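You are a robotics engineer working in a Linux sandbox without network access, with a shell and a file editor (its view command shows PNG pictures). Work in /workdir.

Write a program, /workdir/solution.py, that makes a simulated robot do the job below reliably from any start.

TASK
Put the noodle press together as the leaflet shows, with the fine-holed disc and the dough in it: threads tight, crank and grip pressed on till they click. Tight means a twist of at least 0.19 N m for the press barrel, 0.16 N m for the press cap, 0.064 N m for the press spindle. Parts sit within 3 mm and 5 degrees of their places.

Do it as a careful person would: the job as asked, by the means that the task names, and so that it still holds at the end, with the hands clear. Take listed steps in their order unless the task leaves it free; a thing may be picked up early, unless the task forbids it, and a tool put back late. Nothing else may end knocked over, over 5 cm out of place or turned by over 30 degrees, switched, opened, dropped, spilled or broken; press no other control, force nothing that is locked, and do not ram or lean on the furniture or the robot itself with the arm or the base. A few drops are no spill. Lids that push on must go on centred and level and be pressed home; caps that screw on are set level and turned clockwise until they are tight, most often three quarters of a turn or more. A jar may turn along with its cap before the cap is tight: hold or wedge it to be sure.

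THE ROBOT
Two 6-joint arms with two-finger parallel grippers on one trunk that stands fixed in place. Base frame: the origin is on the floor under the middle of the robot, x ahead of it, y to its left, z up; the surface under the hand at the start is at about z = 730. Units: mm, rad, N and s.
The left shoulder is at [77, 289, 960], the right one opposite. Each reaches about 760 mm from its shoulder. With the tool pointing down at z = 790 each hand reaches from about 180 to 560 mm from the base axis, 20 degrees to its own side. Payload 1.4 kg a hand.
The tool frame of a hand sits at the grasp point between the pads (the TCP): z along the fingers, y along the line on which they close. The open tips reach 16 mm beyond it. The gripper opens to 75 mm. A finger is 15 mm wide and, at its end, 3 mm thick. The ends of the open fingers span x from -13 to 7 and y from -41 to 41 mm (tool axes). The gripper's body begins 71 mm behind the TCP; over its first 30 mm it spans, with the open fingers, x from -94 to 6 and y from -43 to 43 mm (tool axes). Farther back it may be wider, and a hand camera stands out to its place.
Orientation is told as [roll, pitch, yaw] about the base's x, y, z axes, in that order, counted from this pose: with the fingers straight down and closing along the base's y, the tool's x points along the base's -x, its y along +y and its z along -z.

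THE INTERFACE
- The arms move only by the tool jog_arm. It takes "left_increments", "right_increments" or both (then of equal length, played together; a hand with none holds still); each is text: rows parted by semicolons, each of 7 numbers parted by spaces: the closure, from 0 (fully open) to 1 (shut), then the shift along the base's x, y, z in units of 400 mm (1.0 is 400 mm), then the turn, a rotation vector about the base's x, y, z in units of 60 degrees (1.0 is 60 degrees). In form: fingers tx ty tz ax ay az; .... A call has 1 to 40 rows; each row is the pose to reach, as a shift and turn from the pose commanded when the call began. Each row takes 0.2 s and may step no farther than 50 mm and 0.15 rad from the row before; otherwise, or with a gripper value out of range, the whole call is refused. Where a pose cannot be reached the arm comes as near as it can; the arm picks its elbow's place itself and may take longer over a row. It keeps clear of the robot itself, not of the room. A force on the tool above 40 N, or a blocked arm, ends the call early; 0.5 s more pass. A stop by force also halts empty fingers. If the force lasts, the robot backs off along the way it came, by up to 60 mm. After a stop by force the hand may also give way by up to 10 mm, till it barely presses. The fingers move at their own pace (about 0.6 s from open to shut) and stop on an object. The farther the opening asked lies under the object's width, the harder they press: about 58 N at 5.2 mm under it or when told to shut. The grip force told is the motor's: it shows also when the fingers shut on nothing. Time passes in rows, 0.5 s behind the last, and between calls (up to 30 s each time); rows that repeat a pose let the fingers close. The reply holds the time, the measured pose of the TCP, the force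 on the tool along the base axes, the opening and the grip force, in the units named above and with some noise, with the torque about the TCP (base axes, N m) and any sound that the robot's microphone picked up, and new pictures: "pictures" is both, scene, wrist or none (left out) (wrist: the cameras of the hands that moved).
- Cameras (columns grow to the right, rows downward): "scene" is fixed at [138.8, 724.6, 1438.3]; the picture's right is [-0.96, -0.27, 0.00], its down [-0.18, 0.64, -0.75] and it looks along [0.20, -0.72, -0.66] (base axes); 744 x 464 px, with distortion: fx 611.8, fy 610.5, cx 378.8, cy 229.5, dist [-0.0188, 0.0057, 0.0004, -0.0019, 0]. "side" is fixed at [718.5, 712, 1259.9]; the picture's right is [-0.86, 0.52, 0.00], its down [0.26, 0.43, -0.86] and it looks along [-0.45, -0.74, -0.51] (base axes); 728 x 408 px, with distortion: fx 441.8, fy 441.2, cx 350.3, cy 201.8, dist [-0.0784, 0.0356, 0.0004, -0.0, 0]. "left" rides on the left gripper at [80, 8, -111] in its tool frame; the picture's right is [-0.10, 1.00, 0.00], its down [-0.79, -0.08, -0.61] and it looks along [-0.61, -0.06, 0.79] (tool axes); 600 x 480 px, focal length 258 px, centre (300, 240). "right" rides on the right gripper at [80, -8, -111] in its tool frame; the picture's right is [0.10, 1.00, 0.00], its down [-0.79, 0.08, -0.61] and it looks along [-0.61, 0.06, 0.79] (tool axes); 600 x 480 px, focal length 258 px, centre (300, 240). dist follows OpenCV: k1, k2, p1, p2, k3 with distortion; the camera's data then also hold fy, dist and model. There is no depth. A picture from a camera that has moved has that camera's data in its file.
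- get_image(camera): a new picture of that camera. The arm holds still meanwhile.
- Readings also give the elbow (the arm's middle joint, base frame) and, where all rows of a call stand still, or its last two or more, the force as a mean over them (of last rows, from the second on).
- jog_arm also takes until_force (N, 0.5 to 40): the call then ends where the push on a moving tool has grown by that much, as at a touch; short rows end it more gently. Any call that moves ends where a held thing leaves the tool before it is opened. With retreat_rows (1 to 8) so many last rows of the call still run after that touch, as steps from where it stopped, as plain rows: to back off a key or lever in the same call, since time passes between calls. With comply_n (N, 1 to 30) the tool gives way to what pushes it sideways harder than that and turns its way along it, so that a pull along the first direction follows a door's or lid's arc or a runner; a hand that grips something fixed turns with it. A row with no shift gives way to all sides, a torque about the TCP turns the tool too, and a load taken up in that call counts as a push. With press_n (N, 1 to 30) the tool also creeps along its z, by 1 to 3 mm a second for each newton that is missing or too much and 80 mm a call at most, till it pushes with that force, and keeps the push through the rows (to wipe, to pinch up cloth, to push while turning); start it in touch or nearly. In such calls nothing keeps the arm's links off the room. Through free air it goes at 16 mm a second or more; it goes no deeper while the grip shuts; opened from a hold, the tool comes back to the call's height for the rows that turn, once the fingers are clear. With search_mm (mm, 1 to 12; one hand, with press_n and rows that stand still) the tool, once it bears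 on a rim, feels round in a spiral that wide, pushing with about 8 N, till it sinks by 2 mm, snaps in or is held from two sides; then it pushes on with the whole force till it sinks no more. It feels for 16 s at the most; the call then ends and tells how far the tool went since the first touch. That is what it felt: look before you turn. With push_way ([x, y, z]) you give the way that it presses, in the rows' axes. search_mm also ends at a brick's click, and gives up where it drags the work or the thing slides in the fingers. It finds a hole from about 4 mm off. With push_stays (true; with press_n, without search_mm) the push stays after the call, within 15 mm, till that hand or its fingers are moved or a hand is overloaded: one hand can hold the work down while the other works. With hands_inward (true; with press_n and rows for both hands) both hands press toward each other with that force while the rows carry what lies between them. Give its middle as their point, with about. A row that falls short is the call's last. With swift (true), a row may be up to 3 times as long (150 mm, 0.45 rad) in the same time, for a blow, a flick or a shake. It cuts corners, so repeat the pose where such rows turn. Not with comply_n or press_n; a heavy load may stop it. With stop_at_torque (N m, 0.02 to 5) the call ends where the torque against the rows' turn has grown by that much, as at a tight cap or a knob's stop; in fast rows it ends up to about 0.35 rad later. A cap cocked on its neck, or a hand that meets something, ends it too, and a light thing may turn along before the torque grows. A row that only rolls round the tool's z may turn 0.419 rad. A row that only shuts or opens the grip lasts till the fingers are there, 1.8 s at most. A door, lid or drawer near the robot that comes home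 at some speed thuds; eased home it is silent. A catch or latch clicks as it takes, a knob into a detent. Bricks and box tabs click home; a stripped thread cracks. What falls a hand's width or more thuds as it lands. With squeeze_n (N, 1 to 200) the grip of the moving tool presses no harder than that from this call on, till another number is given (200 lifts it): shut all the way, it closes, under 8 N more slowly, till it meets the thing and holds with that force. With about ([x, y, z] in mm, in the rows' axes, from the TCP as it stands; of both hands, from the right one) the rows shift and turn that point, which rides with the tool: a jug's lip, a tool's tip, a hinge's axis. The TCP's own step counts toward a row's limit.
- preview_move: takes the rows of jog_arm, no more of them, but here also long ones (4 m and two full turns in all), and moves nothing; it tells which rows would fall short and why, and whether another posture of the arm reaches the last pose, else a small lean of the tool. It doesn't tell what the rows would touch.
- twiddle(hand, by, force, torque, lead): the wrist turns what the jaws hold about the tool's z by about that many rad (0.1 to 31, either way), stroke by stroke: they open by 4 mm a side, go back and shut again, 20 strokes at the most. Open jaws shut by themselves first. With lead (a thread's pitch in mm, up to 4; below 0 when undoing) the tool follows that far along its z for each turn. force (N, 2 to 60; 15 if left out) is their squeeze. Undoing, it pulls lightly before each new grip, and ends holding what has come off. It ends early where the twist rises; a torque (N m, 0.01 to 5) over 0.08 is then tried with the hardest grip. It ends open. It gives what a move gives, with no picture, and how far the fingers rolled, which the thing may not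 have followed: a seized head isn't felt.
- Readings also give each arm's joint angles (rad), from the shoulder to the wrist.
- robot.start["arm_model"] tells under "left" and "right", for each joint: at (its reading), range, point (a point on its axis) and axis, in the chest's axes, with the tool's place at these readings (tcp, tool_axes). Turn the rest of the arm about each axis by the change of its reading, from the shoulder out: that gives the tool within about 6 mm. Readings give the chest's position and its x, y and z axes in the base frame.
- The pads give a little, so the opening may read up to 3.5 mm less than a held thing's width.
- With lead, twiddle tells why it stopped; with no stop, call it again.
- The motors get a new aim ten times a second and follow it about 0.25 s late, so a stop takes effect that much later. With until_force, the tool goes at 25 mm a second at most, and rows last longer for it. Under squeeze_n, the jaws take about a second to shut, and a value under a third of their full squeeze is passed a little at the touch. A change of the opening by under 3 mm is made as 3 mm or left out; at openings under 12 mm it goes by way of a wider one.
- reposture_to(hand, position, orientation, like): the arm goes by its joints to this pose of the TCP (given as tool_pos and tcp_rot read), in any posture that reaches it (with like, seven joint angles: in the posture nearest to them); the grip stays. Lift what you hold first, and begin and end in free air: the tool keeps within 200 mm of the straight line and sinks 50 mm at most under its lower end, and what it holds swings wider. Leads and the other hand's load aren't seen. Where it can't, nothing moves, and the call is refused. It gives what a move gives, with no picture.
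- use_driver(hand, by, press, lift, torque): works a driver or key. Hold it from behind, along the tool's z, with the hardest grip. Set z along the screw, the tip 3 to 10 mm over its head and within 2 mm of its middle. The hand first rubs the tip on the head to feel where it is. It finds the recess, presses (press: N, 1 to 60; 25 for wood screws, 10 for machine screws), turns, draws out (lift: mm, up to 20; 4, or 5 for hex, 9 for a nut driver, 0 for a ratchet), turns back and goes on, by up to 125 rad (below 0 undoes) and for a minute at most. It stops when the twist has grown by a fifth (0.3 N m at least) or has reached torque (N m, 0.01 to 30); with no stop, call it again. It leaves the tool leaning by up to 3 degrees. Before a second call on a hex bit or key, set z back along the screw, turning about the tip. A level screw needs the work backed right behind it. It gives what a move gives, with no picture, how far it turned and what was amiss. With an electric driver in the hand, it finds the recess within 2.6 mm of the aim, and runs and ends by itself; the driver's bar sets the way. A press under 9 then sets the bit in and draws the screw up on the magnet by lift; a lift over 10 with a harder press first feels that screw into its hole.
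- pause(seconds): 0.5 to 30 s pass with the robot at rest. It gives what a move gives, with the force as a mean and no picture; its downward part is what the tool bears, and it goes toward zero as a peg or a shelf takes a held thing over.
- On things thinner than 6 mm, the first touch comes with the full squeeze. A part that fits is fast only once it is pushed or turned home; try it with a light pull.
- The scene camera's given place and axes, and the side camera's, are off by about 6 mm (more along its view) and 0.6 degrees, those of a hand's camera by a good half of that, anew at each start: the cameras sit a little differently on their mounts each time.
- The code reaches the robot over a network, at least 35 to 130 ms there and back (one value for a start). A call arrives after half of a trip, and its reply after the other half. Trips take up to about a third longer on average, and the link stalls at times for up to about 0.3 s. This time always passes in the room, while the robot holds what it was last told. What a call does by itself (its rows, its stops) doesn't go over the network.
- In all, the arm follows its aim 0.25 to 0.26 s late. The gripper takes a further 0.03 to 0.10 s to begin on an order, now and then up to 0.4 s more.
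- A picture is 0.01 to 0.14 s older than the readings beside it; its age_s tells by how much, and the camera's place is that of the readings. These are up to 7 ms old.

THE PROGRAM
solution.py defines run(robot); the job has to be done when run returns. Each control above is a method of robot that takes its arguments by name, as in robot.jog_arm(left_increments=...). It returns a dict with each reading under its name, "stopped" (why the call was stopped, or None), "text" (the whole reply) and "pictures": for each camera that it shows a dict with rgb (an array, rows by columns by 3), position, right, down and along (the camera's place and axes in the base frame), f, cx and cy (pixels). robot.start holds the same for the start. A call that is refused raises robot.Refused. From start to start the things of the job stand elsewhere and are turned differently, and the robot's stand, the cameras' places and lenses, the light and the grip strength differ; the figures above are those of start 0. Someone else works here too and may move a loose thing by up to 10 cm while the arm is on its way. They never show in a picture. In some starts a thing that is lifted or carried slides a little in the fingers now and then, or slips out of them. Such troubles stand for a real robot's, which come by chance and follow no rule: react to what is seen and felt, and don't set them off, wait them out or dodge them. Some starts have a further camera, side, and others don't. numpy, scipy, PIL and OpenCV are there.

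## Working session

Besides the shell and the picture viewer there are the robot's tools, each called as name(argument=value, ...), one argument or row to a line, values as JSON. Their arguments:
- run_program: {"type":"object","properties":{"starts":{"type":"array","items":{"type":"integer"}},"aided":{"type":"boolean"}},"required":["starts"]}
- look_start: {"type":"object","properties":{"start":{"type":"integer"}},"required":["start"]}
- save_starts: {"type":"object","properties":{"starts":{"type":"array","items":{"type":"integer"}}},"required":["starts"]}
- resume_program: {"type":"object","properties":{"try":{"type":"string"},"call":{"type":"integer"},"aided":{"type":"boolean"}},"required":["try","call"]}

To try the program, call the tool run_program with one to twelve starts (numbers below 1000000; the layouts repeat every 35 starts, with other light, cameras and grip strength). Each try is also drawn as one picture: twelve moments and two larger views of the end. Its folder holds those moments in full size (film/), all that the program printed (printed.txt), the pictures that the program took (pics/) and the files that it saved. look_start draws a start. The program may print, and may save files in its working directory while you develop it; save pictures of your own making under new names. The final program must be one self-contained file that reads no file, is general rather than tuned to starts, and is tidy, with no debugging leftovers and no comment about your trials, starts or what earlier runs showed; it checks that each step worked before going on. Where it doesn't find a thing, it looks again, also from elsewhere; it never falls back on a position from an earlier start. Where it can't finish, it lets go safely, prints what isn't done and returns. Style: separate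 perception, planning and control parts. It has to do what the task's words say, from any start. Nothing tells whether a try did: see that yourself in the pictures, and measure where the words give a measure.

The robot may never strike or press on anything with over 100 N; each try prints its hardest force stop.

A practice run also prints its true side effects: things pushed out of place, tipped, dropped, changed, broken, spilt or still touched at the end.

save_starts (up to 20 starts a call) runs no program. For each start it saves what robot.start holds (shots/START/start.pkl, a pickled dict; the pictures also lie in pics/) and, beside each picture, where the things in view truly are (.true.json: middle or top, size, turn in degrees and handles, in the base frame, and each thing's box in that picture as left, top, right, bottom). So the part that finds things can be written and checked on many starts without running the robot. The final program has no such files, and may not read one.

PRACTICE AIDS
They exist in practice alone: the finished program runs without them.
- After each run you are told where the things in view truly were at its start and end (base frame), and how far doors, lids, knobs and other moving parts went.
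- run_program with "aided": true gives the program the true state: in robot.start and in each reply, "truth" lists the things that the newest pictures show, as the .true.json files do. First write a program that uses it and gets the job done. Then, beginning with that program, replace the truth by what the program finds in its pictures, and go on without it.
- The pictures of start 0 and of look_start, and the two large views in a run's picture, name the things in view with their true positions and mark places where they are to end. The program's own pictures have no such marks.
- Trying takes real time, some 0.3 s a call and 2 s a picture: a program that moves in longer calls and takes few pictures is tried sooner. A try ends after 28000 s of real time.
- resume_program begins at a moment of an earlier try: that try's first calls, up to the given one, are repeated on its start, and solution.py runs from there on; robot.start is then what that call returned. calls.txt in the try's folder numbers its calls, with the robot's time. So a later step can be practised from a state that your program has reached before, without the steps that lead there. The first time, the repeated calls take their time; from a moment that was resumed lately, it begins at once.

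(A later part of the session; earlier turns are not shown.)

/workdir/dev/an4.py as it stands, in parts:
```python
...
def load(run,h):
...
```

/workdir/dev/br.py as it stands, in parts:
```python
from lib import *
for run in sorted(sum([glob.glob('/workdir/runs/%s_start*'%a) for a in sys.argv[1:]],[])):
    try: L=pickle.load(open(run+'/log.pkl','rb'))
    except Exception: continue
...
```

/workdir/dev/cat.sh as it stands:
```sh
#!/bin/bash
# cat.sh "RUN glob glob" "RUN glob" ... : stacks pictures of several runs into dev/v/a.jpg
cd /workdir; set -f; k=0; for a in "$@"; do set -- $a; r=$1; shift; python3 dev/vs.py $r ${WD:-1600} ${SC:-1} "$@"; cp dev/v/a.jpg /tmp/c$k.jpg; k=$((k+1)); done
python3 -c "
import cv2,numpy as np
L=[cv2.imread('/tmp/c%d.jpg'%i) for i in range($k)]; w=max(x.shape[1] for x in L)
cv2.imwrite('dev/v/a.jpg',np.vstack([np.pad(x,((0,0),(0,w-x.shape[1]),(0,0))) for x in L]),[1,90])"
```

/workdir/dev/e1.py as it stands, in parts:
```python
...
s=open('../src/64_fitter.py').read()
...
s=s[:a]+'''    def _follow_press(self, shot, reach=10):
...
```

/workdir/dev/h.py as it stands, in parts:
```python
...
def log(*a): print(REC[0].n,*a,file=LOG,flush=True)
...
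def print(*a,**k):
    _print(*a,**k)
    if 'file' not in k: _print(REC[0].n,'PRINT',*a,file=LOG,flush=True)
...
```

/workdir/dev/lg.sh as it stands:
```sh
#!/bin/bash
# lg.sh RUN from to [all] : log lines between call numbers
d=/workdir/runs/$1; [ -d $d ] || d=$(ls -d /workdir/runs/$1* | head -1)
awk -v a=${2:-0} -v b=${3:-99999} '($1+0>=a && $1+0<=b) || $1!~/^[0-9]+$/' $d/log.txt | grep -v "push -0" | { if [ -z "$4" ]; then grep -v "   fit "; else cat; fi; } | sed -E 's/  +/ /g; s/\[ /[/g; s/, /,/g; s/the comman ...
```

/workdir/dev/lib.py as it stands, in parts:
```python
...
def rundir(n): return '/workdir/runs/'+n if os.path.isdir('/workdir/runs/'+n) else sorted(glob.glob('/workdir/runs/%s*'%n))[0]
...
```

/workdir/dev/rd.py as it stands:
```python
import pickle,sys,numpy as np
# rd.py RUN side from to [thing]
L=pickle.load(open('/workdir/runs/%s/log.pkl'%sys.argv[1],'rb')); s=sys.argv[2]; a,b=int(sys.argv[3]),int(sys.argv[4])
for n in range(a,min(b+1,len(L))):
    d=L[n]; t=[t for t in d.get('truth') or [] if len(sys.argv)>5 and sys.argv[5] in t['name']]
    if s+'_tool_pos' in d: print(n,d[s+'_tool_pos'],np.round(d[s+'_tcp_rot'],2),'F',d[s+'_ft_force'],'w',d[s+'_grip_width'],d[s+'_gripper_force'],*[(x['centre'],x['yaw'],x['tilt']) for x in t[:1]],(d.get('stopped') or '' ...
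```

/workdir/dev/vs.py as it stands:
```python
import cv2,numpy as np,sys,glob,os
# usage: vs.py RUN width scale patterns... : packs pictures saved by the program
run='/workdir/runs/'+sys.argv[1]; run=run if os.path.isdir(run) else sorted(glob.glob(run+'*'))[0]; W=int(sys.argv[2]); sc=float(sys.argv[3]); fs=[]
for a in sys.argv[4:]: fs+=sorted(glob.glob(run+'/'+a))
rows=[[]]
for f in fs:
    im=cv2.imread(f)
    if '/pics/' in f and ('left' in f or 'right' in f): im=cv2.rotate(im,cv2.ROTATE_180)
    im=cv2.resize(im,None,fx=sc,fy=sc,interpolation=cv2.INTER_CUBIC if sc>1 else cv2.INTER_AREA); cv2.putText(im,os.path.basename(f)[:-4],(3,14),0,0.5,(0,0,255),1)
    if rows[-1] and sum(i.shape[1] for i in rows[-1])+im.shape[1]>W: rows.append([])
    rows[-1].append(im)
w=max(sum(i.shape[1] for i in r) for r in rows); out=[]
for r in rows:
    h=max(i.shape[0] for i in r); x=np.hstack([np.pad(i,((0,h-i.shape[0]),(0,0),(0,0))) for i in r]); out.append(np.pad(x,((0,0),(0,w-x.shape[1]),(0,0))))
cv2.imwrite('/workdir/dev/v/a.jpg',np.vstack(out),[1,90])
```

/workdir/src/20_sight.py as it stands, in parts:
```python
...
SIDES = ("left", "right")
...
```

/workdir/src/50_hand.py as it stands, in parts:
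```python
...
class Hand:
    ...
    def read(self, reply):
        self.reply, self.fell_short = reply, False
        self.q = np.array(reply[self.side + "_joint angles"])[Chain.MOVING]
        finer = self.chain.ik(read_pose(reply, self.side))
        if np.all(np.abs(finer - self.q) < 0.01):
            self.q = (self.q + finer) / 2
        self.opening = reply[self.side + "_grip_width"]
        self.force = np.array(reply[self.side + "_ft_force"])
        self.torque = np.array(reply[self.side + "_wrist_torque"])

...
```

```bash
cd /workdir && W=200 dev/lg.sh 042_start350 205 430 | grep -v "^[0-9]* stock" | cut -c1-200 | head -70
```

```text
205 off [-0.2 0.6 3.4] [-0.2 0.5 -107.7] F [2.6 -4. -1. ] dough [300,-196,902] y149 t1 [861,944]; barrel [301,-196,804] y-111 t0 [749,859]
205 MARK dough_over t 400 wall 847
208 off [1.2 1. -12.5] [0.7 0.2 -107. ] F [-1. 3.3 -1.4] dough [301,-195,887] y149 t2 [845,928]; barrel [301,-196,804] y-111 t0 [749,859]
208 enter True left pos [293.9 -203.8 926.1] F [-1. 3.3 -1.4] T [-0.02 0. -0.09] w 32.8 gf 5.4
209 MARK dough_in t 408 wall 862
218 inspect dough None dough [303,-195,789] y142 t0 [748,830]; ring [324,-151,751] y-117 t0 [742,761]
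218 MARK piston t 430 wall 896
218 plan piston [('left',30,21,10,[296,-199,851],1)]
226 picked left pos [379.5 267.3 798.4] F [-0.1 -0.5 -3.7] T [-0.04 -0.07 0. ] w 14.9 gf 28.0 piston [378,270,782] y87 t1 [770,795]
227 PRINT Trouble with the piston: the left hand was stopped (the piston slipped out).
274 plan piston [('left',30,21,10,[295,-200,851],1)]
280 PRINT Trouble with the piston: the left hand was stopped (the piston slipped out).
327 plan piston [('left',30,21,10,[295,-199,851],1)]
334 picked left pos [408.2 222.3 796.3] F [0.7 -0.5 -2.3] T [-0.02 -0.07 0.01] w 14.9 gf 27.0 piston [407,227,781] y71 t2 [768,793]
339 off [7.8 2.9 19.3] [1.4 -0. -89.6] F [-3. 8.8 -3.3] piston [302,-189,889] y32 t2 [876,902]; barrel [302,-196,804] y-110 t0 [749,859]
343 off [0.2 -0.4 4.1] [0.6 -0. -89.8] F [1.9 -3.2 1.2] piston [301,-196,875] y32 t1 [863,888]; barrel [302,-196,804] y-110 t0 [749,859]
343 MARK piston_over t 642 wall 1203
346 off [0.1 0.1 -8.6] [1.2 0.2 -89.9] F [1.3 0.4 0. ] piston [301,-196,861] y32 t1 [849,874]; barrel [302,-196,804] y-110 t0 [749,859]
346 enter True left pos [293.6 -203.7 883. ] F [1.3 0.4 0. ] T [0.07 0.04 -0.06] w 14.9 gf 27.5
347 MARK piston_in t 650 wall 1223
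356 inspect piston (array([0.5,0.4,0.4]),array([-0.8,0.5,-0. ]),'yaw 62.5') piston [301,-196,842] y32 t0 [830,854]; ring [324,-151,751] y-117 t0 [742,761]
356 MARK cap t 670 wall 1250
356 plan cap [('right',-15,11,10,[296,-199,856],1)]
363 picked right pos [205.6 -90.4 790.9] F [1.1 0.1 -4. ] T [0.07 -0.04 0.04] w 57.1 gf 57.9 cap [210,-90,786] y26 t1 [770,801]
368 off [-3.1 -1.8 22.3] [-1.4 0.2 -119.5] F [-0.7 -0.3 -2. ] cap [301,-199,896] y-35 t2 [880,912]; barrel [302,-196,804] y-110 t0 [749,859]
371 off [0.8 -0.4 4.5] [-0. 0.5 -119.6] F [-0.3 0.3 1.4] cap [302,-195,878] y-35 t1 [863,893]; barrel [302,-196,804] y-110 t0 [749,859]
376 off [-1.7 0.4 2.9] [0.1 0.2 -119.8] F [1.4 0.4 0.2] cap [301,-197,876] y-35 t1 [860,891]; barrel [302,-196,804] y-110 t0 [749,859]
380 off [-0.4 -0.1 4.3] [0.1 0.1 -119.4] F [0.1 0.6 0.5] cap [301,-196,877] y-35 t1 [861,892]; barrel [302,-196,804] y-110 t0 [749,859]
380 MARK cap_over t 706 wall 1323
383 off [-0.6 0.1 -1.4] [1.2 0.7 -119.6] F [1.9 -1. 6.6] cap [302,-197,871] y-35 t0 [856,887]; barrel [302,-197,804] y-110 t0 [749,859]
383 enter False right pos [296.8 -200.8 876.5] F [1.9 -1. 6.6] T [-0.35 0.25 0.05] w 57.0 gf 58.3
386 off [2.2 -3.1 21.7] [0.5 -1. -119.2] F [1.4 0.4 -1.9] cap [306,-199,895] y-35 t2 [879,911]; barrel [302,-200,804] y-110 t0 [749,859]
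391 off [0.5 0.6 5.9] [0.4 0.4 -119.5] F [-0.6 1.1 0.3] cap [302,-199,878] y-33 t1 [863,894]; barrel [302,-200,804] y-110 t0 [749,859]
391 MARK cap_over t 718 wall 1352
394 off [0.2 -0. -0.8] [1.5 0.8 -119.6] F [2. -0.3 5.1] cap [303,-200,871] y-33 t0 [856,886]; barrel [303,-200,804] y-110 t0 [749,859]
394 enter False right pos [298.3 -204.4 876.8] F [2. -0.3 5.1] T [-0.05 -0.04 0.05] w 56.6 gf 55.7
397 off [1.6 -2.4 21.6] [0.7 -0.3 -115.8] F [-0.1 0.5 -2.6] cap [306,-201,895] y-32 t1 [879,910]; barrel [303,-202,804] y-110 t0 [749,859]
402 off [-0.2 1.3 5.3] [0.1 0.6 -116.2] F [0.9 1.5 -0.7] cap [302,-201,878] y-33 t1 [862,893]; barrel [303,-202,804] y-110 t0 [749,859]
407 off [-0.9 0.3 3. ] [0.2 -0.2 -116.2] F [0.2 0. 0.2] cap [302,-202,875] y-33 t1 [860,891]; barrel [303,-202,804] y-110 t0 [749,859]
407 MARK cap_over t 735 wall 1392
410 off [-0. -0.1 -1.1] [1.5 0.7 -119.9] F [1.2 -0.4 5.5] cap [304,-202,871] y-32 t0 [856,886]; barrel [304,-202,804] y-109 t0 [749,859]
410 enter False right pos [299.1 -207. 876.6] F [1.2 -0.4 5.5] T [-0.09 0.04 0.05] w 56.6 gf 56.1
413 off [1.5 -2.2 20.2] [0.4 -0.1 -124.5] F [0.4 0.7 -1.6] cap [306,-205,893] y-32 t1 [878,909]; barrel [304,-206,804] y-109 t0 [749,859]
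417 off [0.8 0.5 6.2] [0.3 0.3 -124.8] F [0.3 0.3 -0.1] cap [304,-205,879] y-33 t1 [863,894]; barrel [304,-206,804] y-109 t0 [749,859]
422 off [0.6 0.3 3.2] [0.2 -0.1 -124.8] F [-0.3 1. 0.1] cap [304,-205,876] y-33 t1 [860,892]; barrel [304,-206,804] y-109 t0 [749,859]
422 MARK cap_over t 750 wall 1431
425 off [-0.1 0. -1. ] [1.5 0.8 -120.6] F [1.3 -0.7 6.4] cap [304,-206,871] y-32 t0 [856,886]; barrel [304,-206,804] y-109 t0 [749,859]
425 enter False right pos [299.6 -210. 876.9] F [1.3 -0.7 6.4] T [-0.13 0.02 0.03] w 56.6 gf 56.1
426 PRINT Trouble with the cap: the cap does not go in.
```

```bash
cd /workdir && W=200 dev/lg.sh 042_start355 232 455 all | grep -v "^[0-9]* stock" | cut -c1-190 | grep -v "fit cap\|fit dough" | head -70; dev/cat.sh "042_start350 v383* v380*" "042_start355 v250* v24[5-9]*"
```

```text
232 fit ring [-1.1 1.2 -1.4] [0.6 -0.1 0. ] m 0.56 s 0.91
232 off [0.4 -2.7 3.5] [-0.3 -1.2 -119.5] F [-0.9 -0.5 -0.4] dough [386,-174,902] y175 t1 [861,943]; barrel [383,-173,804] y86 t0 [749,859]
237 fit ring [-0. -0.6 -0.8] [0.7 -0.3 -0.2] m 0.63 s 0.91
237 off [0.1 0.4 3.1] [-0.3 0.4 -119.2] F [-2.6 -0.1 -2. ] dough [384,-173,901] y175 t1 [860,943]; barrel [383,-173,804] y86 t0 [749,859]
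237 MARK dough_over t 436 wall 934
240 fit ring [0. 0.7 -0.4] [-0. -0.1 -0. ] m 0.64 s 0.91
240 off [-1. 0. -9.7] [-0.5 0.7 -119.2] F [0. 0.4 -0.5] dough [384,-174,888] y175 t1 [847,929]; barrel [383,-173,804] y86 t0 [749,859]
240 enter True right pos [371.1 -180.3 917.2] F [0. 0.4 -0.5] T [-0.06 0.04 -0.01] w 32.8 gf 5.8
241 MARK dough_in t 445 wall 952
250 fit ring [9.2 9.5 0.6] [-0.1 -0.2 -3. ] m 0.32 s 1.00
250 fit ring [-3.7 3.8 -7.9] [0.8 -1.2 -0.4] m 0.35 s 0.92
250 fit ring [-0.3 0.2 0.6] [0.1 -0.2 -0. ] m 0.37 s 0.80
250 PRINT Trouble with the dough: the press is not where it was.
342 fit ring [-0.5 2.5 -0.6] [0.4 0.5 -0. ] m 0.71 s 1.00
342 fit ring [-1.3 1.9 -1.6] [-1.2 0.1 0.2] m 0.68 s 0.89
342 fit ring [0.1 -0.1 0.3] [0.1 0.1 0. ] m 0.73 s 0.80
342 inspect dough None dough [461,-427,789] y-135 t0 [748,830]; ring [440,-382,751] y-63 t0 [742,761]
342 MARK piston t 628 wall 1272
342 plan piston [('right',48,22,10,[443,-436,851],1)]
344 fit piston [-1.2 1. 1.5] [0.3 -0.2 -0.1] m 0.85 s 1.00
349 fit piston [0.2 0.1 -2.2] [-0.2 -1.8 0.2] m 0.73 s 0.95
349 fit piston [0.3 0.1 -2.4] [-0.2 -2. 0.2] m 0.73 s 0.95
349 picked right pos [458.8 215. 783.4] F [0.6 0.1 -3.4] T [0.07 -0.01 -0.01] w 15.0 gf 29.1 piston [467,221,767] y-19 t2 [754,780]
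354 fit ring [1.1 -1.7 0.2] [0.1 0.2 4. ] m 0.62 s 0.40
354 fit ring [0.8 3.3 -3.6] [0.5 0.2 -0.7] m 0.64 s 0.63
354 fit piston [1.4 -0.1 -3. ] [0.2 1.2 -0.2] m 0.57 s 0.95
354 fit ring [-0.2 -0.6 -0.6] [0.1 0. 0.4] m 0.72 s 0.58
354 off [2.9 2.2 32.7] [0.5 0.1 -154.4] F [2.3 -0.4 0.3] piston [459,-426,902] y-57 t1 [890,915]; barrel [463,-427,804] y127 t0 [749,859]
359 fit piston [0.4 0. -0.3] [-0.1 -0.5 0.1] m 0.64 s 0.95
359 fit ring [-0.2 0.9 0.6] [0.3 0.1 0.7] m 0.72 s 0.60
359 off [1.3 -1.8 5.1] [0.1 -0.6 -154.8] F [0. 0.3 0.3] piston [464,-425,875] y-57 t1 [862,888]; barrel [463,-427,804] y127 t0 [749,859]
363 fit piston [-0. 0. 0.] [0. -0.9 -0. ] m 0.61 s 0.95
363 fit ring [-0.2 0.8 0.8] [0.1 0.2 -4. ] m 0.70 s 0.53
363 off [0.3 -1.5 1.5] [-0.9 -1.3 -150.8] F [1.7 0.5 1.7] piston [464,-426,872] y-57 t1 [859,885]; barrel [463,-427,804] y127 t0 [749,859]
368 fit piston [0.1 -0. -0.3] [-0.1 0.2 0.1] m 0.63 s 0.95
368 fit ring [0.2 -0.2 -0.2] [0.2 0.2 -0.4] m 0.73 s 0.57
368 off [-0.3 0.7 3.6] [0.3 0.1 -150.6] F [-1.6 1.3 1.1] piston [463,-428,874] y-57 t3 [860,887]; barrel [463,-427,804] y127 t0 [749,859]
368 MARK piston_over t 671 wall 1342
371 fit piston [0.2 -0.1 -0.7] [-0. 0.7 -0. ] m 0.62 s 0.58
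371 fit ring [0.2 1.2 0.3] [0.1 0.3 -0.5] m 0.72 s 0.67
371 off [-0.4 0.6 -10.7] [0.7 0.8 -150.1] F [1.4 0.7 -0.3] piston [463,-428,859] y-57 t3 [846,873]; barrel [463,-427,804] y127 t0 [749,859]
371 enter True right pos [442.7 -435.8 877.6] F [1.4 0.7 -0.3] T [0.01 0.04 -0.02] w 15.0 gf 29.2
373 MARK piston_in t 682 wall 1371
382 fit ring [-0.1 -1.5 -0.9] [0.4 0.4 -0.6] m 0.78 s 1.00
382 fit ring [0.4 0.6 -0.6] [-0.3 -0.4 -0.1] m 0.66 s 0.79
382 fit piston [0.1 -0.2 -0.3] [0.9 -1.1 0. ] m 0.83 s 0.68
382 fit ring [0.2 0.1 -0.4] [-0. 0.1 -0.1] m 0.72 s 0.96
382 inspect piston (array([-0.1,-0.3,0.1]),array([1. ,-1.2,0.1]),'yaw 115.3') piston [463,-427,842] y-57 t0 [830,854]; ring [440,-382,751] y-63 t0 [742,761]
382 MARK cap t 698 wall 1388
382 plan cap [('right',40,12,10,[444,-435,856],1)]
389 picked right pos [586.8 3.1 776.5] F [1.5 1.5 -2.8] T [-0.02 -0.03 -0.02] w 57.0 gf 60.5 cap [603,16,770] y-90 t2 [753,786]
394 fit ring [-1.3 -1.8 0.7] [0.2 0.3 1.1] m 0.70 s 0.60
394 fit ring [-0.4 0.8 -3.3] [-1. -0.3 -0.6] m 0.61 s 0.66
394 fit ring [-0. -0.3 -0.5] [0. 0. -0.1] m 0.75 s 0.62
394 off [4.1 -5.3 31. ] [1. -4.9 -136.3] F [4.1 -1.7 -0.8] cap [466,-422,903] y-106 t4 [886,921]; barrel [463,-427,804] y127 t0 [749,859]
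397 fit ring [1. 2.6 0.1] [0.2 0.2 -0.3] m 0.77 s 0.73
397 off [-0.5 -2.1 4.4] [0.2 -0.3 -135.9] F [0.3 1.3 0.5] cap [466,-426,877] y-106 t1 [861,893]; barrel [463,-427,804] y127 t0 [749,859]
402 fit ring [0.2 0.4 0. ] [-0. 0.2 -0.1] m 0.74 s 0.68
402 off [-0.9 1.5 3.7] [0.7 -0.1 -135.9] F [0.3 0.6 0.5] cap [463,-429,876] y-106 t1 [860,891]; barrel [463,-427,804] y127 t0 [749,859]
403 PRINT Trouble with the cap: the right hand was stopped (the cap slipped out).
451 MARK cap_on t 813 wall 1558
451 PRINT Trouble with the cap: the left hand cannot take hold of the press.
```

View /workdir/dev/v/a.jpg

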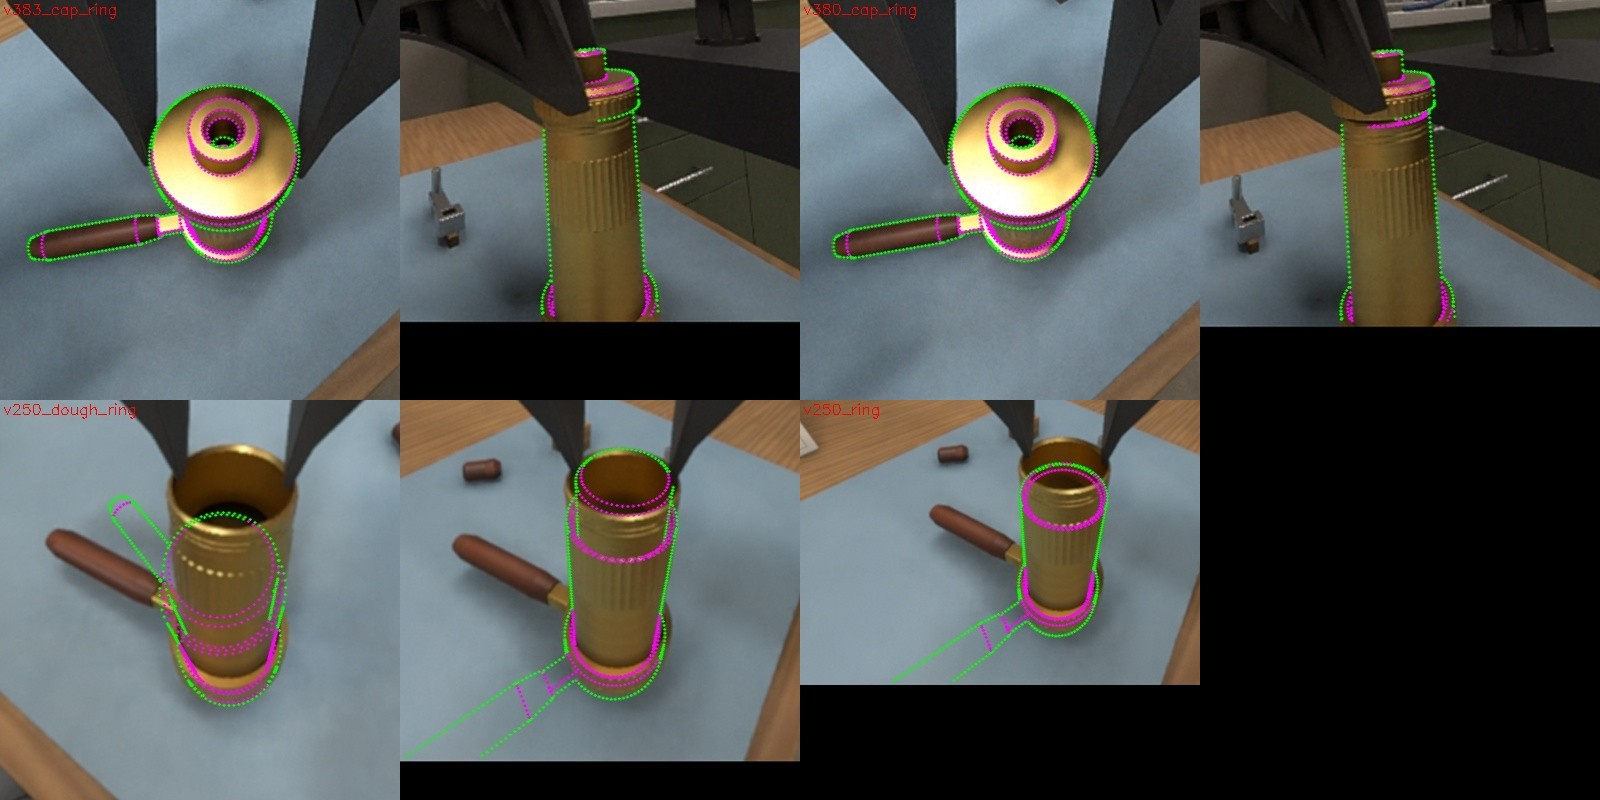

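```bash
cd /workdir && W=200 dev/lg.sh 042_start355 40 232 | grep -v "^[0-9]* stock\|swing\| off \|MARK" | cut -c1-170 | awk 'NR<14 || NR%3==0' | head -30; cd dev; cat > tk.py <<'EOF'
# tk.py RUN thing [from to]: when a thing's true pose changes
from lib import *
L=pickle.load(open(rundir(sys.argv[1])+'/log.pkl','rb')); a,b=(int(x) for x in (sys.argv[3:5] or (0,9999))); last=None
for k,d in enumerate(L):
    for t in d.get('truth') or []:
        if sys.argv[2] in t['name'] and a<=k<=b:
            if last is None or np.linalg.norm(np.subtract(t['centre'],last['centre']))>float(os.environ.get('D',4)) or abs((t['yaw']-last['yaw']+180)%360-180)>6 and 'ring' in t['name']:
                print(k,d['call'][:3],np.round(t['centre']).astype(int).tolist(),'y%d t%s'%(t['yaw'],t.get('tilt')),*['%s%s w%.0f'%(s[0],np.round(d[s+'_tool_pos']).astype(int).tolist(),d[s+'_grip_width']) for s in SIDES if s+'_tool_pos' in d]); last=t
EOF
sed -i 's/^from lib import \*/from lib import *\nimport os/' tk.py; python3 tk.py 042_start355 "press ring" 0 345
```

```text
43 site [360. -176.] 74
43 plan barrel [('right',55,78,0,[346,-346,742],1)]
50 picked right pos [280. -281.5 788.4] F [-0.3 1.1 -6.7] T [-0.08 -0.09 0.02] w 48.2 gf 59.9 barrel [293,-255,793] y123 t88 [766,820]
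55 set down [346. -346. 742.]
55 plan ring [('right',20,11,10,[360,-176,742],1)]
62 picked right pos [484.1 -57.6 781.5] F [-0.3 -0.6 -3.5] T [0. -0.04 0.02] w 61.0 gf 59.9 ring [498,1,767] y-89 t3 [755,780]
67 set down [360. -176. 742.]
67 plan disc [('left',30,1,11,[360,-176,769],1)]
75 picked left pos [371.8 232.7 793.2] F [1.9 -0.1 -2.5] T [0.01 -0.13 -0.02] w 47.5 gf 15.3 disc [378,235,784] y-90 t1 [782,785]
93 enter True left pos [359.3 -172. 785. ] F [0.7 -0.7 1.5] T [0.03 0.02 -0.03] w 47.2 gf 15.2
102 inspect disc (array([-0.3,0. ,0.3]),array([0.9,0.3,-0.1]),'yaw 73.8') disc [377,-168,747] y-110 t0 [746,748]; ring [389,-119,751] y-104 t0 [742,761]
102 plan barrel [('right',35,78,0,[360,-175,757],1)]
110 picked right pos [344.2 -343.2 846.8] F [0.1 0.1 -4.9] T [0. -0.06 0. ] w 49.0 gf 60.4 barrel [358,-336,822] y-149 t2 [765,878]
139 press [364.9 -176.5 741.6] 15.0 barrel [380,-170,811] y-95 t0 [756,866]; ring [393,-121,751] y-105 t0 [742,761]
153 press [365.7 -177.5 741.8] 13.4 barrel [381,-170,810] y72 t0 [755,865]; ring [393,-122,751] y-104 t0 [742,761]
171 press [368.4 -178.9 741.6] 11.0 barrel [383,-172,807] y144 t0 [752,863]; ring [395,-123,752] y-104 t0 [742,761]
189 press [367.3 -179.1 742.5] 8.5 barrel [384,-172,805] y-142 t1 [750,860]; ring [396,-124,752] y-104 t1 [742,762]
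213 plan dough [('right',20,70,6,[369,-179,851],1)]
0 sta [509, 10, 751] y-90 t0 l[294, 159, 993] w75 r[253, -102, 1016] w75
61 jog [498, 1, 767] y-89 t3 l[241, 401, 988] w75 r[495, -39, 789] w61
63 jog [394, -122, 786] y-104 t1 l[241, 401, 988] w75 r[378, -165, 806] w61
65 jog [389, -119, 752] y-104 t1 l[241, 401, 988] w75 r[371, -160, 770] w61
137 jog [393, -121, 751] y-105 t0 l[402, -61, 766] w18 r[254, -404, 990] w67
185 jog [396, -124, 752] y-104 t0 l[404, -63, 766] w18 r[383, -168, 848] w49
244 jog [363, -136, 778] y-104 t3 l[245, 396, 993] w75 r[357, -174, 908] w39
245 jog [282, -350, 870] y-140 t12 l[245, 396, 993] w75 r[268, -402, 998] w39
246 jog [374, -112, 779] y-86 t16 l[245, 396, 993] w75 r[407, -142, 903] w39
248 jog [266, -353, 870] y-140 t13 l[245, 396, 993] w75 r[252, -406, 996] w39
249 jog [425, -152, 777] y-171 t4 l[245, 396, 994] w75 r[383, -155, 906] w39
253 jog [281, -348, 873] y-140 t12 l[246, 396, 993] w75 r[264, -404, 998] w39
275 jog [256, -145, 878] y-121 t6 l[240, 402, 986] w75 r[238, -190, 1002] w39
277 jog [543, -82, 834] y-124 t1 l[240, 402, 986] w75 r[518, -121, 964] w39
279 jog [491, -171, 828] y173 t9 l[240, 402, 986] w75 r[446, -180, 956] w39
281 jog [411, -301, 789] y176 t2 l[240, 402, 986] w75 r[361, -302, 916] w39
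283 jog [409, -80, 789] y-6 t2 l[240, 402, 987] w75 r[454, -74, 918] w39
285 jog [422, -225, 864] y-19 t6 l[241, 403, 987] w75 r[466, -229, 995] w39
287 jog [440, -382, 752] y-62 t2 l[241, 403, 987] w75 r[466, -416, 949] w74
```

```bash
cd /workdir/dev && python3 rd.py 042_start355 right 238 245 dough | cut -c1-200; for r in 042_start351 042_start356 042_start362 042_start367 042_start373 042_start381; do n=$(grep "MARK dough_in" ../runs/$r/log.txt | cut -d' ' -f1); s=$(grep "plan dough" ../runs/$r/log.txt | tail -1 | grep -o "'[a-z]*', [-0-9]*, [0-9]*" | head -1); echo $r $s; python3 rd.py $r $(echo $s | cut -d"'" -f2) $((n+1)) $((n+2)) dough | cut -c1-200; done
```

```text
238 [385.9, -167.3, 922.4] [ 0.03 -0.4   0.13] F [0.0, 0.4, -0.5] w 32.8 5.8 ([384.0, -174.0, 888.0], 175.0, 1) 
241 [385.6, -167.5, 921.9] [ 0.03 -0.4   0.13] F [0.2, -1.1, -0.3] w 32.8 5.8 ([383.0, -174.0, 888.0], 175.0, 1) 
242 [385.0, -167.6, 878.6] [ 0.04 -0.41  0.13] F [-0.3, 0.4, 0.4] w 32.8 5.6 ([384.0, -174.0, 844.0], 175.0, 0) 
243 [384.1, -167.7, 879.1] [ 0.04 -0.41  0.13] F [-0.9, -0.2, 3.1] w 38.8 0.0 ([385.0, -173.0, 789.0], 176.0, 0) 
244 [356.8, -174.0, 907.9] [ 0.01 -0.36  0.13] F [1.8, 0.3, -8.4] w 38.8 0.1 ([354.0, -183.0, 817.0], 175.0, 3) 
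245 [267.6, -401.9, 997.9] [ 0.01 -0.21 -0.51] F [-0.2, 0.1, -8.6] w 38.8 0.1 ([252.0, -386.0, 911.0], 138.0, 12) 
042_start351 'right', -20, 70
279 [244.8, -127.2, 875.8] [0.01 0.34 2.83] F [-0.9, 0.2, 0.3] w 33.7 4.6 ([243.0, -125.0, 844.0], 37.0, 1) 
280 [248.4, -127.9, 878.7] [0.   0.36 2.82] F [-1.1, 0.8, 0.5] w 56.8 0.1 ([243.0, -126.0, 789.0], 37.0, 0) 
042_start356 'right', 20, 70
255 [281.0, -219.3, 875.9] [ 0.   -0.32  0.14] F [-0.3, -0.1, -0.4] w 34.7 3.2 ([275.0, -217.0, 846.0], -124.0, 0) 
256 [280.8, -219.1, 875.9] [ 0.   -0.31  0.14] F [-0.7, 0.1, 0.0] w 56.7 0.1 ([274.0, -216.0, 789.0], -123.0, 0) 
042_start362 'right', 20, 70
272 [344.8, -227.1, 874.9] [ 0.   -0.37 -0.05] F [-2.1, 1.3, -0.7] w 34.8 3.8 ([343.0, -227.0, 846.0], -164.0, 1) 
273 [347.6, -223.9, 876.4] [ 0.02 -0.38 -0.05] F [0.3, 1.2, 1.0] w 56.9 0.1 ([346.0, -227.0, 789.0], -149.0, 0) 
042_start367 'right', 20, 70
234 [284.1, -123.5, 879.8] [ 0.04 -0.36  0.14] F [0.7, 0.2, -0.9] w 34.7 3.4 ([284.0, -126.0, 845.0], -16.0, 1) 
235 [284.6, -122.9, 879.8] [ 0.05 -0.36  0.14] F [0.3, 0.9, 1.1] w 56.8 0.1 ([284.0, -127.0, 789.0], -13.0, 0) 
042_start373 'left', -70, 70
280 [326.9, -122.8, 880.6] [-0.15  1.13  0.91] F [-0.6, -0.1, 2.4] w 32.6 6.3 ([327.0, -129.0, 850.0], 54.0, 179) 
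281 [326.9, -123.2, 881.4] [-0.16  1.13  0.9 ] F [0.2, 0.8, 2.2] w 56.8 0.0 ([328.0, -129.0, 789.0], 52.0, 180) 
042_start381 'right', -45, 70
257 [297.8, -194.6, 868.3] [-0.06  0.75 -1.76] F [-0.7, -2.3, 4.7] w 33.0 5.1 ([298.0, -187.0, 852.0], -107.0, 178) 
258 [298.6, -192.7, 869.7] [-0.07  0.77 -1.76] F [-0.8, -0.1, 2.1] w 57.0 0.1 ([298.0, -185.0, 789.0], -126.0, 180) 
```

```bash
cd /workdir && W=200 dev/lg.sh 042_start357 500 632 | grep -v "^[0-9]* stock" | cut -c1-190 | head -40; python3 dev/tk.py 042_start357 spindle 500 640 | tail -12
```

```text
508 inspect cap (array([-0.3,0.3,0.8]),array([-0.2,0.2,0. ]),'yaw 98.4') cap [332,-243,864] y122 t0 [849,879]; ring [325,-194,751] y-82 t0 [742,761]
508 MARK spindle t 864 wall 2072
508 plan spindle [('right',20,103,3,[339,-240,873],1)]
516 picked right pos [562.4 -356. 890.8] F [3.8 -0.5 -1.1] T [-0.01 -0.06 -0.04] w 20.7 gf 56.0 spindle [554,-360,846] y-90 t1 [786,906]
521 off [0.1 0.7 33.4] [-3. -2.1 -105.7] F [2.9 -0.3 0.3] spindle [332,-243,967] y-98 t0 [907,1026]; cap [332,-243,864] y122 t0 [849,879]
525 off [0.1 -2.3 4.3] [0.3 0.2 -105.9] F [3.7 1.5 0.7] spindle [337,-243,939] y-98 t3 [879,999]; cap [332,-243,864] y122 t0 [849,879]
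528 off [0.8 2.1 1.2] [1.4 0.8 -105.7] F [2.5 1.6 0.6] spindle [334,-243,937] y-98 t3 [877,997]; cap [332,-243,864] y122 t0 [849,879]
531 off [-0.7 -2.9 3.1] [-1.1 -1.1 -105.6] F [3.3 2.3 1.4] spindle [335,-244,939] y-98 t2 [880,999]; cap [332,-243,864] y122 t0 [849,879]
534 off [-0.5 -0.3 3.3] [-0.1 -0. -105.7] F [1.4 0.7 -0.6] spindle [334,-244,940] y-98 t3 [880,1000]; cap [332,-243,864] y122 t0 [849,879]
534 MARK spindle_over t 902 wall 2136
537 off [0.8 3.1 -4.3] [0.7 0.4 -105.7] F [-0.3 1.6 4.3] spindle [334,-244,933] y-98 t1 [873,992]; cap [333,-244,864] y122 t1 [849,880]
537 enter False right pos [342.3 -241.8 980.7] F [-0.3 1.6 4.3] T [-0.15 -0.05 -0.01] w 20.7 gf 56.3
540 off [0.2 1.7 18.1] [-2.2 -1.3 -105.5] F [-0.3 -0.5 -1.7] spindle [333,-244,950] y-97 t1 [890,1010]; cap [332,-243,864] y123 t0 [849,879]
545 off [0.4 1.9 6.5] [1.9 1.7 -105.8] F [2.4 1.9 -0.2] spindle [338,-244,938] y-97 t3 [878,998]; cap [332,-243,864] y123 t0 [849,879]
550 off [0.9 5. 3.3] [1.2 1.3 -105.9] F [0.6 1.9 1.4] spindle [336,-244,935] y-98 t2 [875,995]; cap [332,-243,864] y123 t0 [849,879]
555 off [1.2 6. 0.9] [2.1 1.4 -105.7] F [-0.7 2.4 3.3] spindle [335,-244,934] y-97 t1 [875,994]; cap [332,-243,864] y123 t0 [849,879]
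560 off [0. -1.2 0.2] [-1.6 -1.5 -107.7] F [0.8 1.5 2.1] spindle [341,-244,937] y-97 t1 [877,997]; cap [339,-243,865] y124 t3 [848,882]
565 off [0. -2.2 5.4] [1.2 1.3 -106. ] F [2.2 1.6 0.5] spindle [343,-245,940] y-97 t0 [880,999]; cap [333,-244,864] y125 t0 [849,879]
570 off [0.7 3.5 3.9] [1.4 0.9 -107.4] F [-0.1 0.4 1.3] spindle [338,-245,938] y-97 t1 [879,998]; cap [333,-244,864] y125 t0 [849,879]
575 off [0.6 2.6 1.4] [1. 0.6 -107.6] F [0.3 0.9 4.5] spindle [337,-245,938] y-97 t2 [878,998]; cap [333,-244,864] y125 t0 [849,879]
578 PRINT Trouble with the spindle: the spindle cannot be brought over its place.
587 set down [565. -358. 739.]
630 plan spindle
630 plan spindle
630 PRINT Trouble with the spindle: no hand can bring the spindle to its place.
541 jog [340, -243, 939] y-97 t3 l[328, -202, 931] w75 r[345, -246, 984] w21
546 jog [336, -244, 935] y-97 t2 l[328, -202, 931] w75 r[339, -247, 981] w21
558 jog [341, -244, 937] y-97 t1 l[328, -202, 931] w75 r[343, -247, 982] w21
562 jog [363, -244, 942] y-98 t3 l[328, -202, 931] w75 r[363, -246, 987] w21
563 jog [343, -245, 940] y-97 t0 l[328, -202, 931] w75 r[346, -248, 985] w21
566 jog [339, -245, 938] y-98 t1 l[328, -202, 931] w75 r[340, -248, 984] w21
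576 jog [348, -246, 934] y-97 t4 l[328, -203, 931] w75 r[348, -248, 979] w21
577 jog [340, -246, 941] y-97 t3 l[328, -203, 931] w75 r[340, -249, 986] w21
582 jog [337, -246, 950] y-97 t2 l[240, 400, 984] w75 r[339, -249, 995] w21
583 jog [567, -360, 845] y-90 t4 l[240, 399, 984] w75 r[566, -360, 890] w21
585 jog [579, -361, 836] y-90 t7 l[240, 399, 984] w75 r[586, -357, 879] w21
586 jog [640, -360, 749] y-87 t100 l[240, 399, 984] w75 r[572, -355, 851] w37
```

```bash
cd /workdir && dev/cat.sh "042_start357 v534*spindle* v537*spindle* v550*spindle* v555*spindle* v521*spindle* v565*spindle*"; W=200 dev/lg.sh 042_start357 520 560 all | grep fit | cut -c1-100
```

```text
521 fit ring [0. -0.7 2.4] [-0. 0.1 0.4] m 0.86 s 0.77
521 fit ring [0.1 1. -0.3] [-0.1 0. -0.4] m 0.63 s 0.44
521 fit spindle [3.3 -0.4 -8. ] [-0.1 -2.6 -0. ] m 0.66 s 1.00
521 fit ring [-0.1 -0.4 -0.5] [0.1 -0. -0.1] m 0.78 s 0.77
525 fit spindle [-0.2 0. 1.1] [-0. 0. 0.] m 0.65 s 1.00
525 fit ring [-0.2 1.7 0.1] [0.1 0.1 -0.1] m 0.77 s 0.93
528 fit spindle [-0. -0. 1.5] [0. 1.5 -0. ] m 0.60 s 1.00
528 fit ring [0.2 0.1 0.7] [0.1 0.2 -0.1] m 0.77 s 0.93
531 fit spindle [-0.6 0.1 0.5] [-0.1 -1.3 0. ] m 0.59 s 1.00
531 fit ring [-0.3 -0.2 -0.2] [0. 0.1 0.2] m 0.79 s 0.88
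534 fit spindle [0.2 0. 0.2] [-0. -0.1 -0. ] m 0.57 s 1.00
534 fit ring [0.1 0. -0.3] [0.1 0.1 -0.1] m 0.77 s 0.94
537 fit spindle [-0.2 -0. 0.4] [0.1 1.2 -0. ] m 0.55 s 0.99
537 fit ring [-0.9 -1.1 0. ] [0.6 -0.1 -0. ] m 0.78 s 0.94
540 fit ring [0.1 -0.6 0. ] [-0. 0.2 0.1] m 0.81 s 0.97
540 fit ring [-1.1 1.1 -1.1] [0.3 0. -0.2] m 0.67 s 0.45
540 fit spindle [0.9 -0. -4.4] [-0.1 -4.3 0. ] m 0.65 s 1.00
540 fit ring [-0.1 -0.4 -0.5] [0.1 -0. -0. ] m 0.79 s 0.98
545 fit spindle [0.5 -0.1 0.2] [0.1 1.8 -0.1] m 0.61 s 1.00
545 fit ring [0.2 1.6 -0.9] [0.2 0.1 0.1] m 0.77 s 0.97
550 fit spindle [0.5 -0.1 -0. ] [0.1 1. -0. ] m 0.60 s 1.00
550 fit ring [-0.3 -0.6 0.1] [0.2 0.1 -0.1] m 0.78 s 0.94
555 fit spindle [-0.4 0. 1.5] [0.1 1.4 -0. ] m 0.61 s 1.00
555 fit ring [0.1 -0.2 0.7] [0.1 0.2 0. ] m 0.78 s 0.94
560 fit spindle [-0.5 0.1 -0.1] [-0.1 -1.4 0. ] m 0.64 s 1.00
560 fit ring [-0.8 -4. 3.1] [1.4 0.3 1.9] m 0.56 s 0.86
```

View /workdir/dev/v/a.jpg

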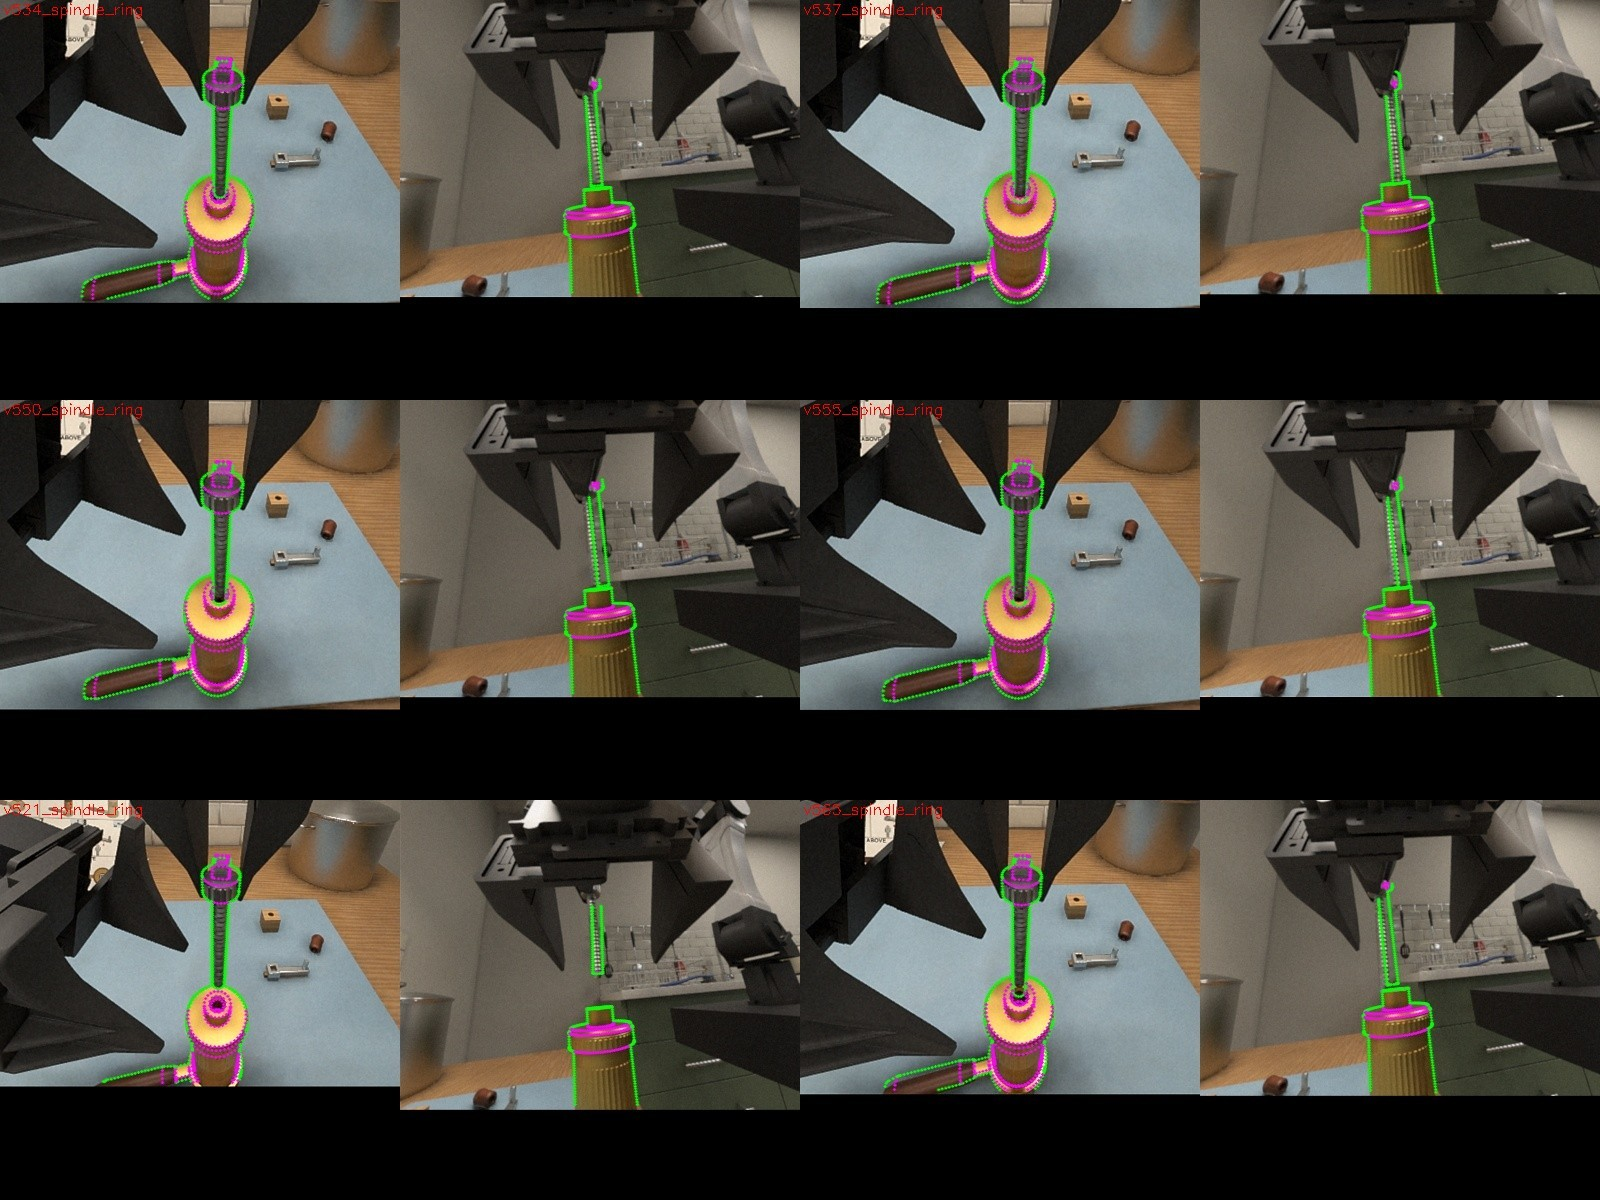

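```bash
cd /workdir/dev && grep -n "def fits" -A12 lib.py | head -30; grep -n "def crop\|def grid" -A6 lib.py | head -24; sed -n 1,210p ../src/15_shapes.py | grep -n "spindle" 
```

```text
31:def fits(run):
32-    f=open(rundir(run)+'/fits.pkls','rb')
33-    while True:
34-        try: yield loads(pickle.load(f))
35-        except EOFError: return
7:def grid(ims,w=4,name='a'):
8-    ims=ims+[ims[0]*0]*(-len(ims)%w); cv2.imwrite('/workdir/dev/v/%s.jpg'%name,np.vstack([np.hstack(ims[i:i+w]) for i in range(0,len(ims),w)]),[1,90])
9-class FakeRobot:
10-    Refused=Exception
11-def offline(run,mark):
12-    import base64,zlib
13-    st=pickle.loads(zlib.decompress(base64.b64decode(open(rundir(run)+'/state_%s.txt'%mark).read())))
200:    "spindle": Shape(Lathe([(0, 0), (5, 0), (5, 97), (10.6, 97), (10.6, 109), (0, 109)]),
```

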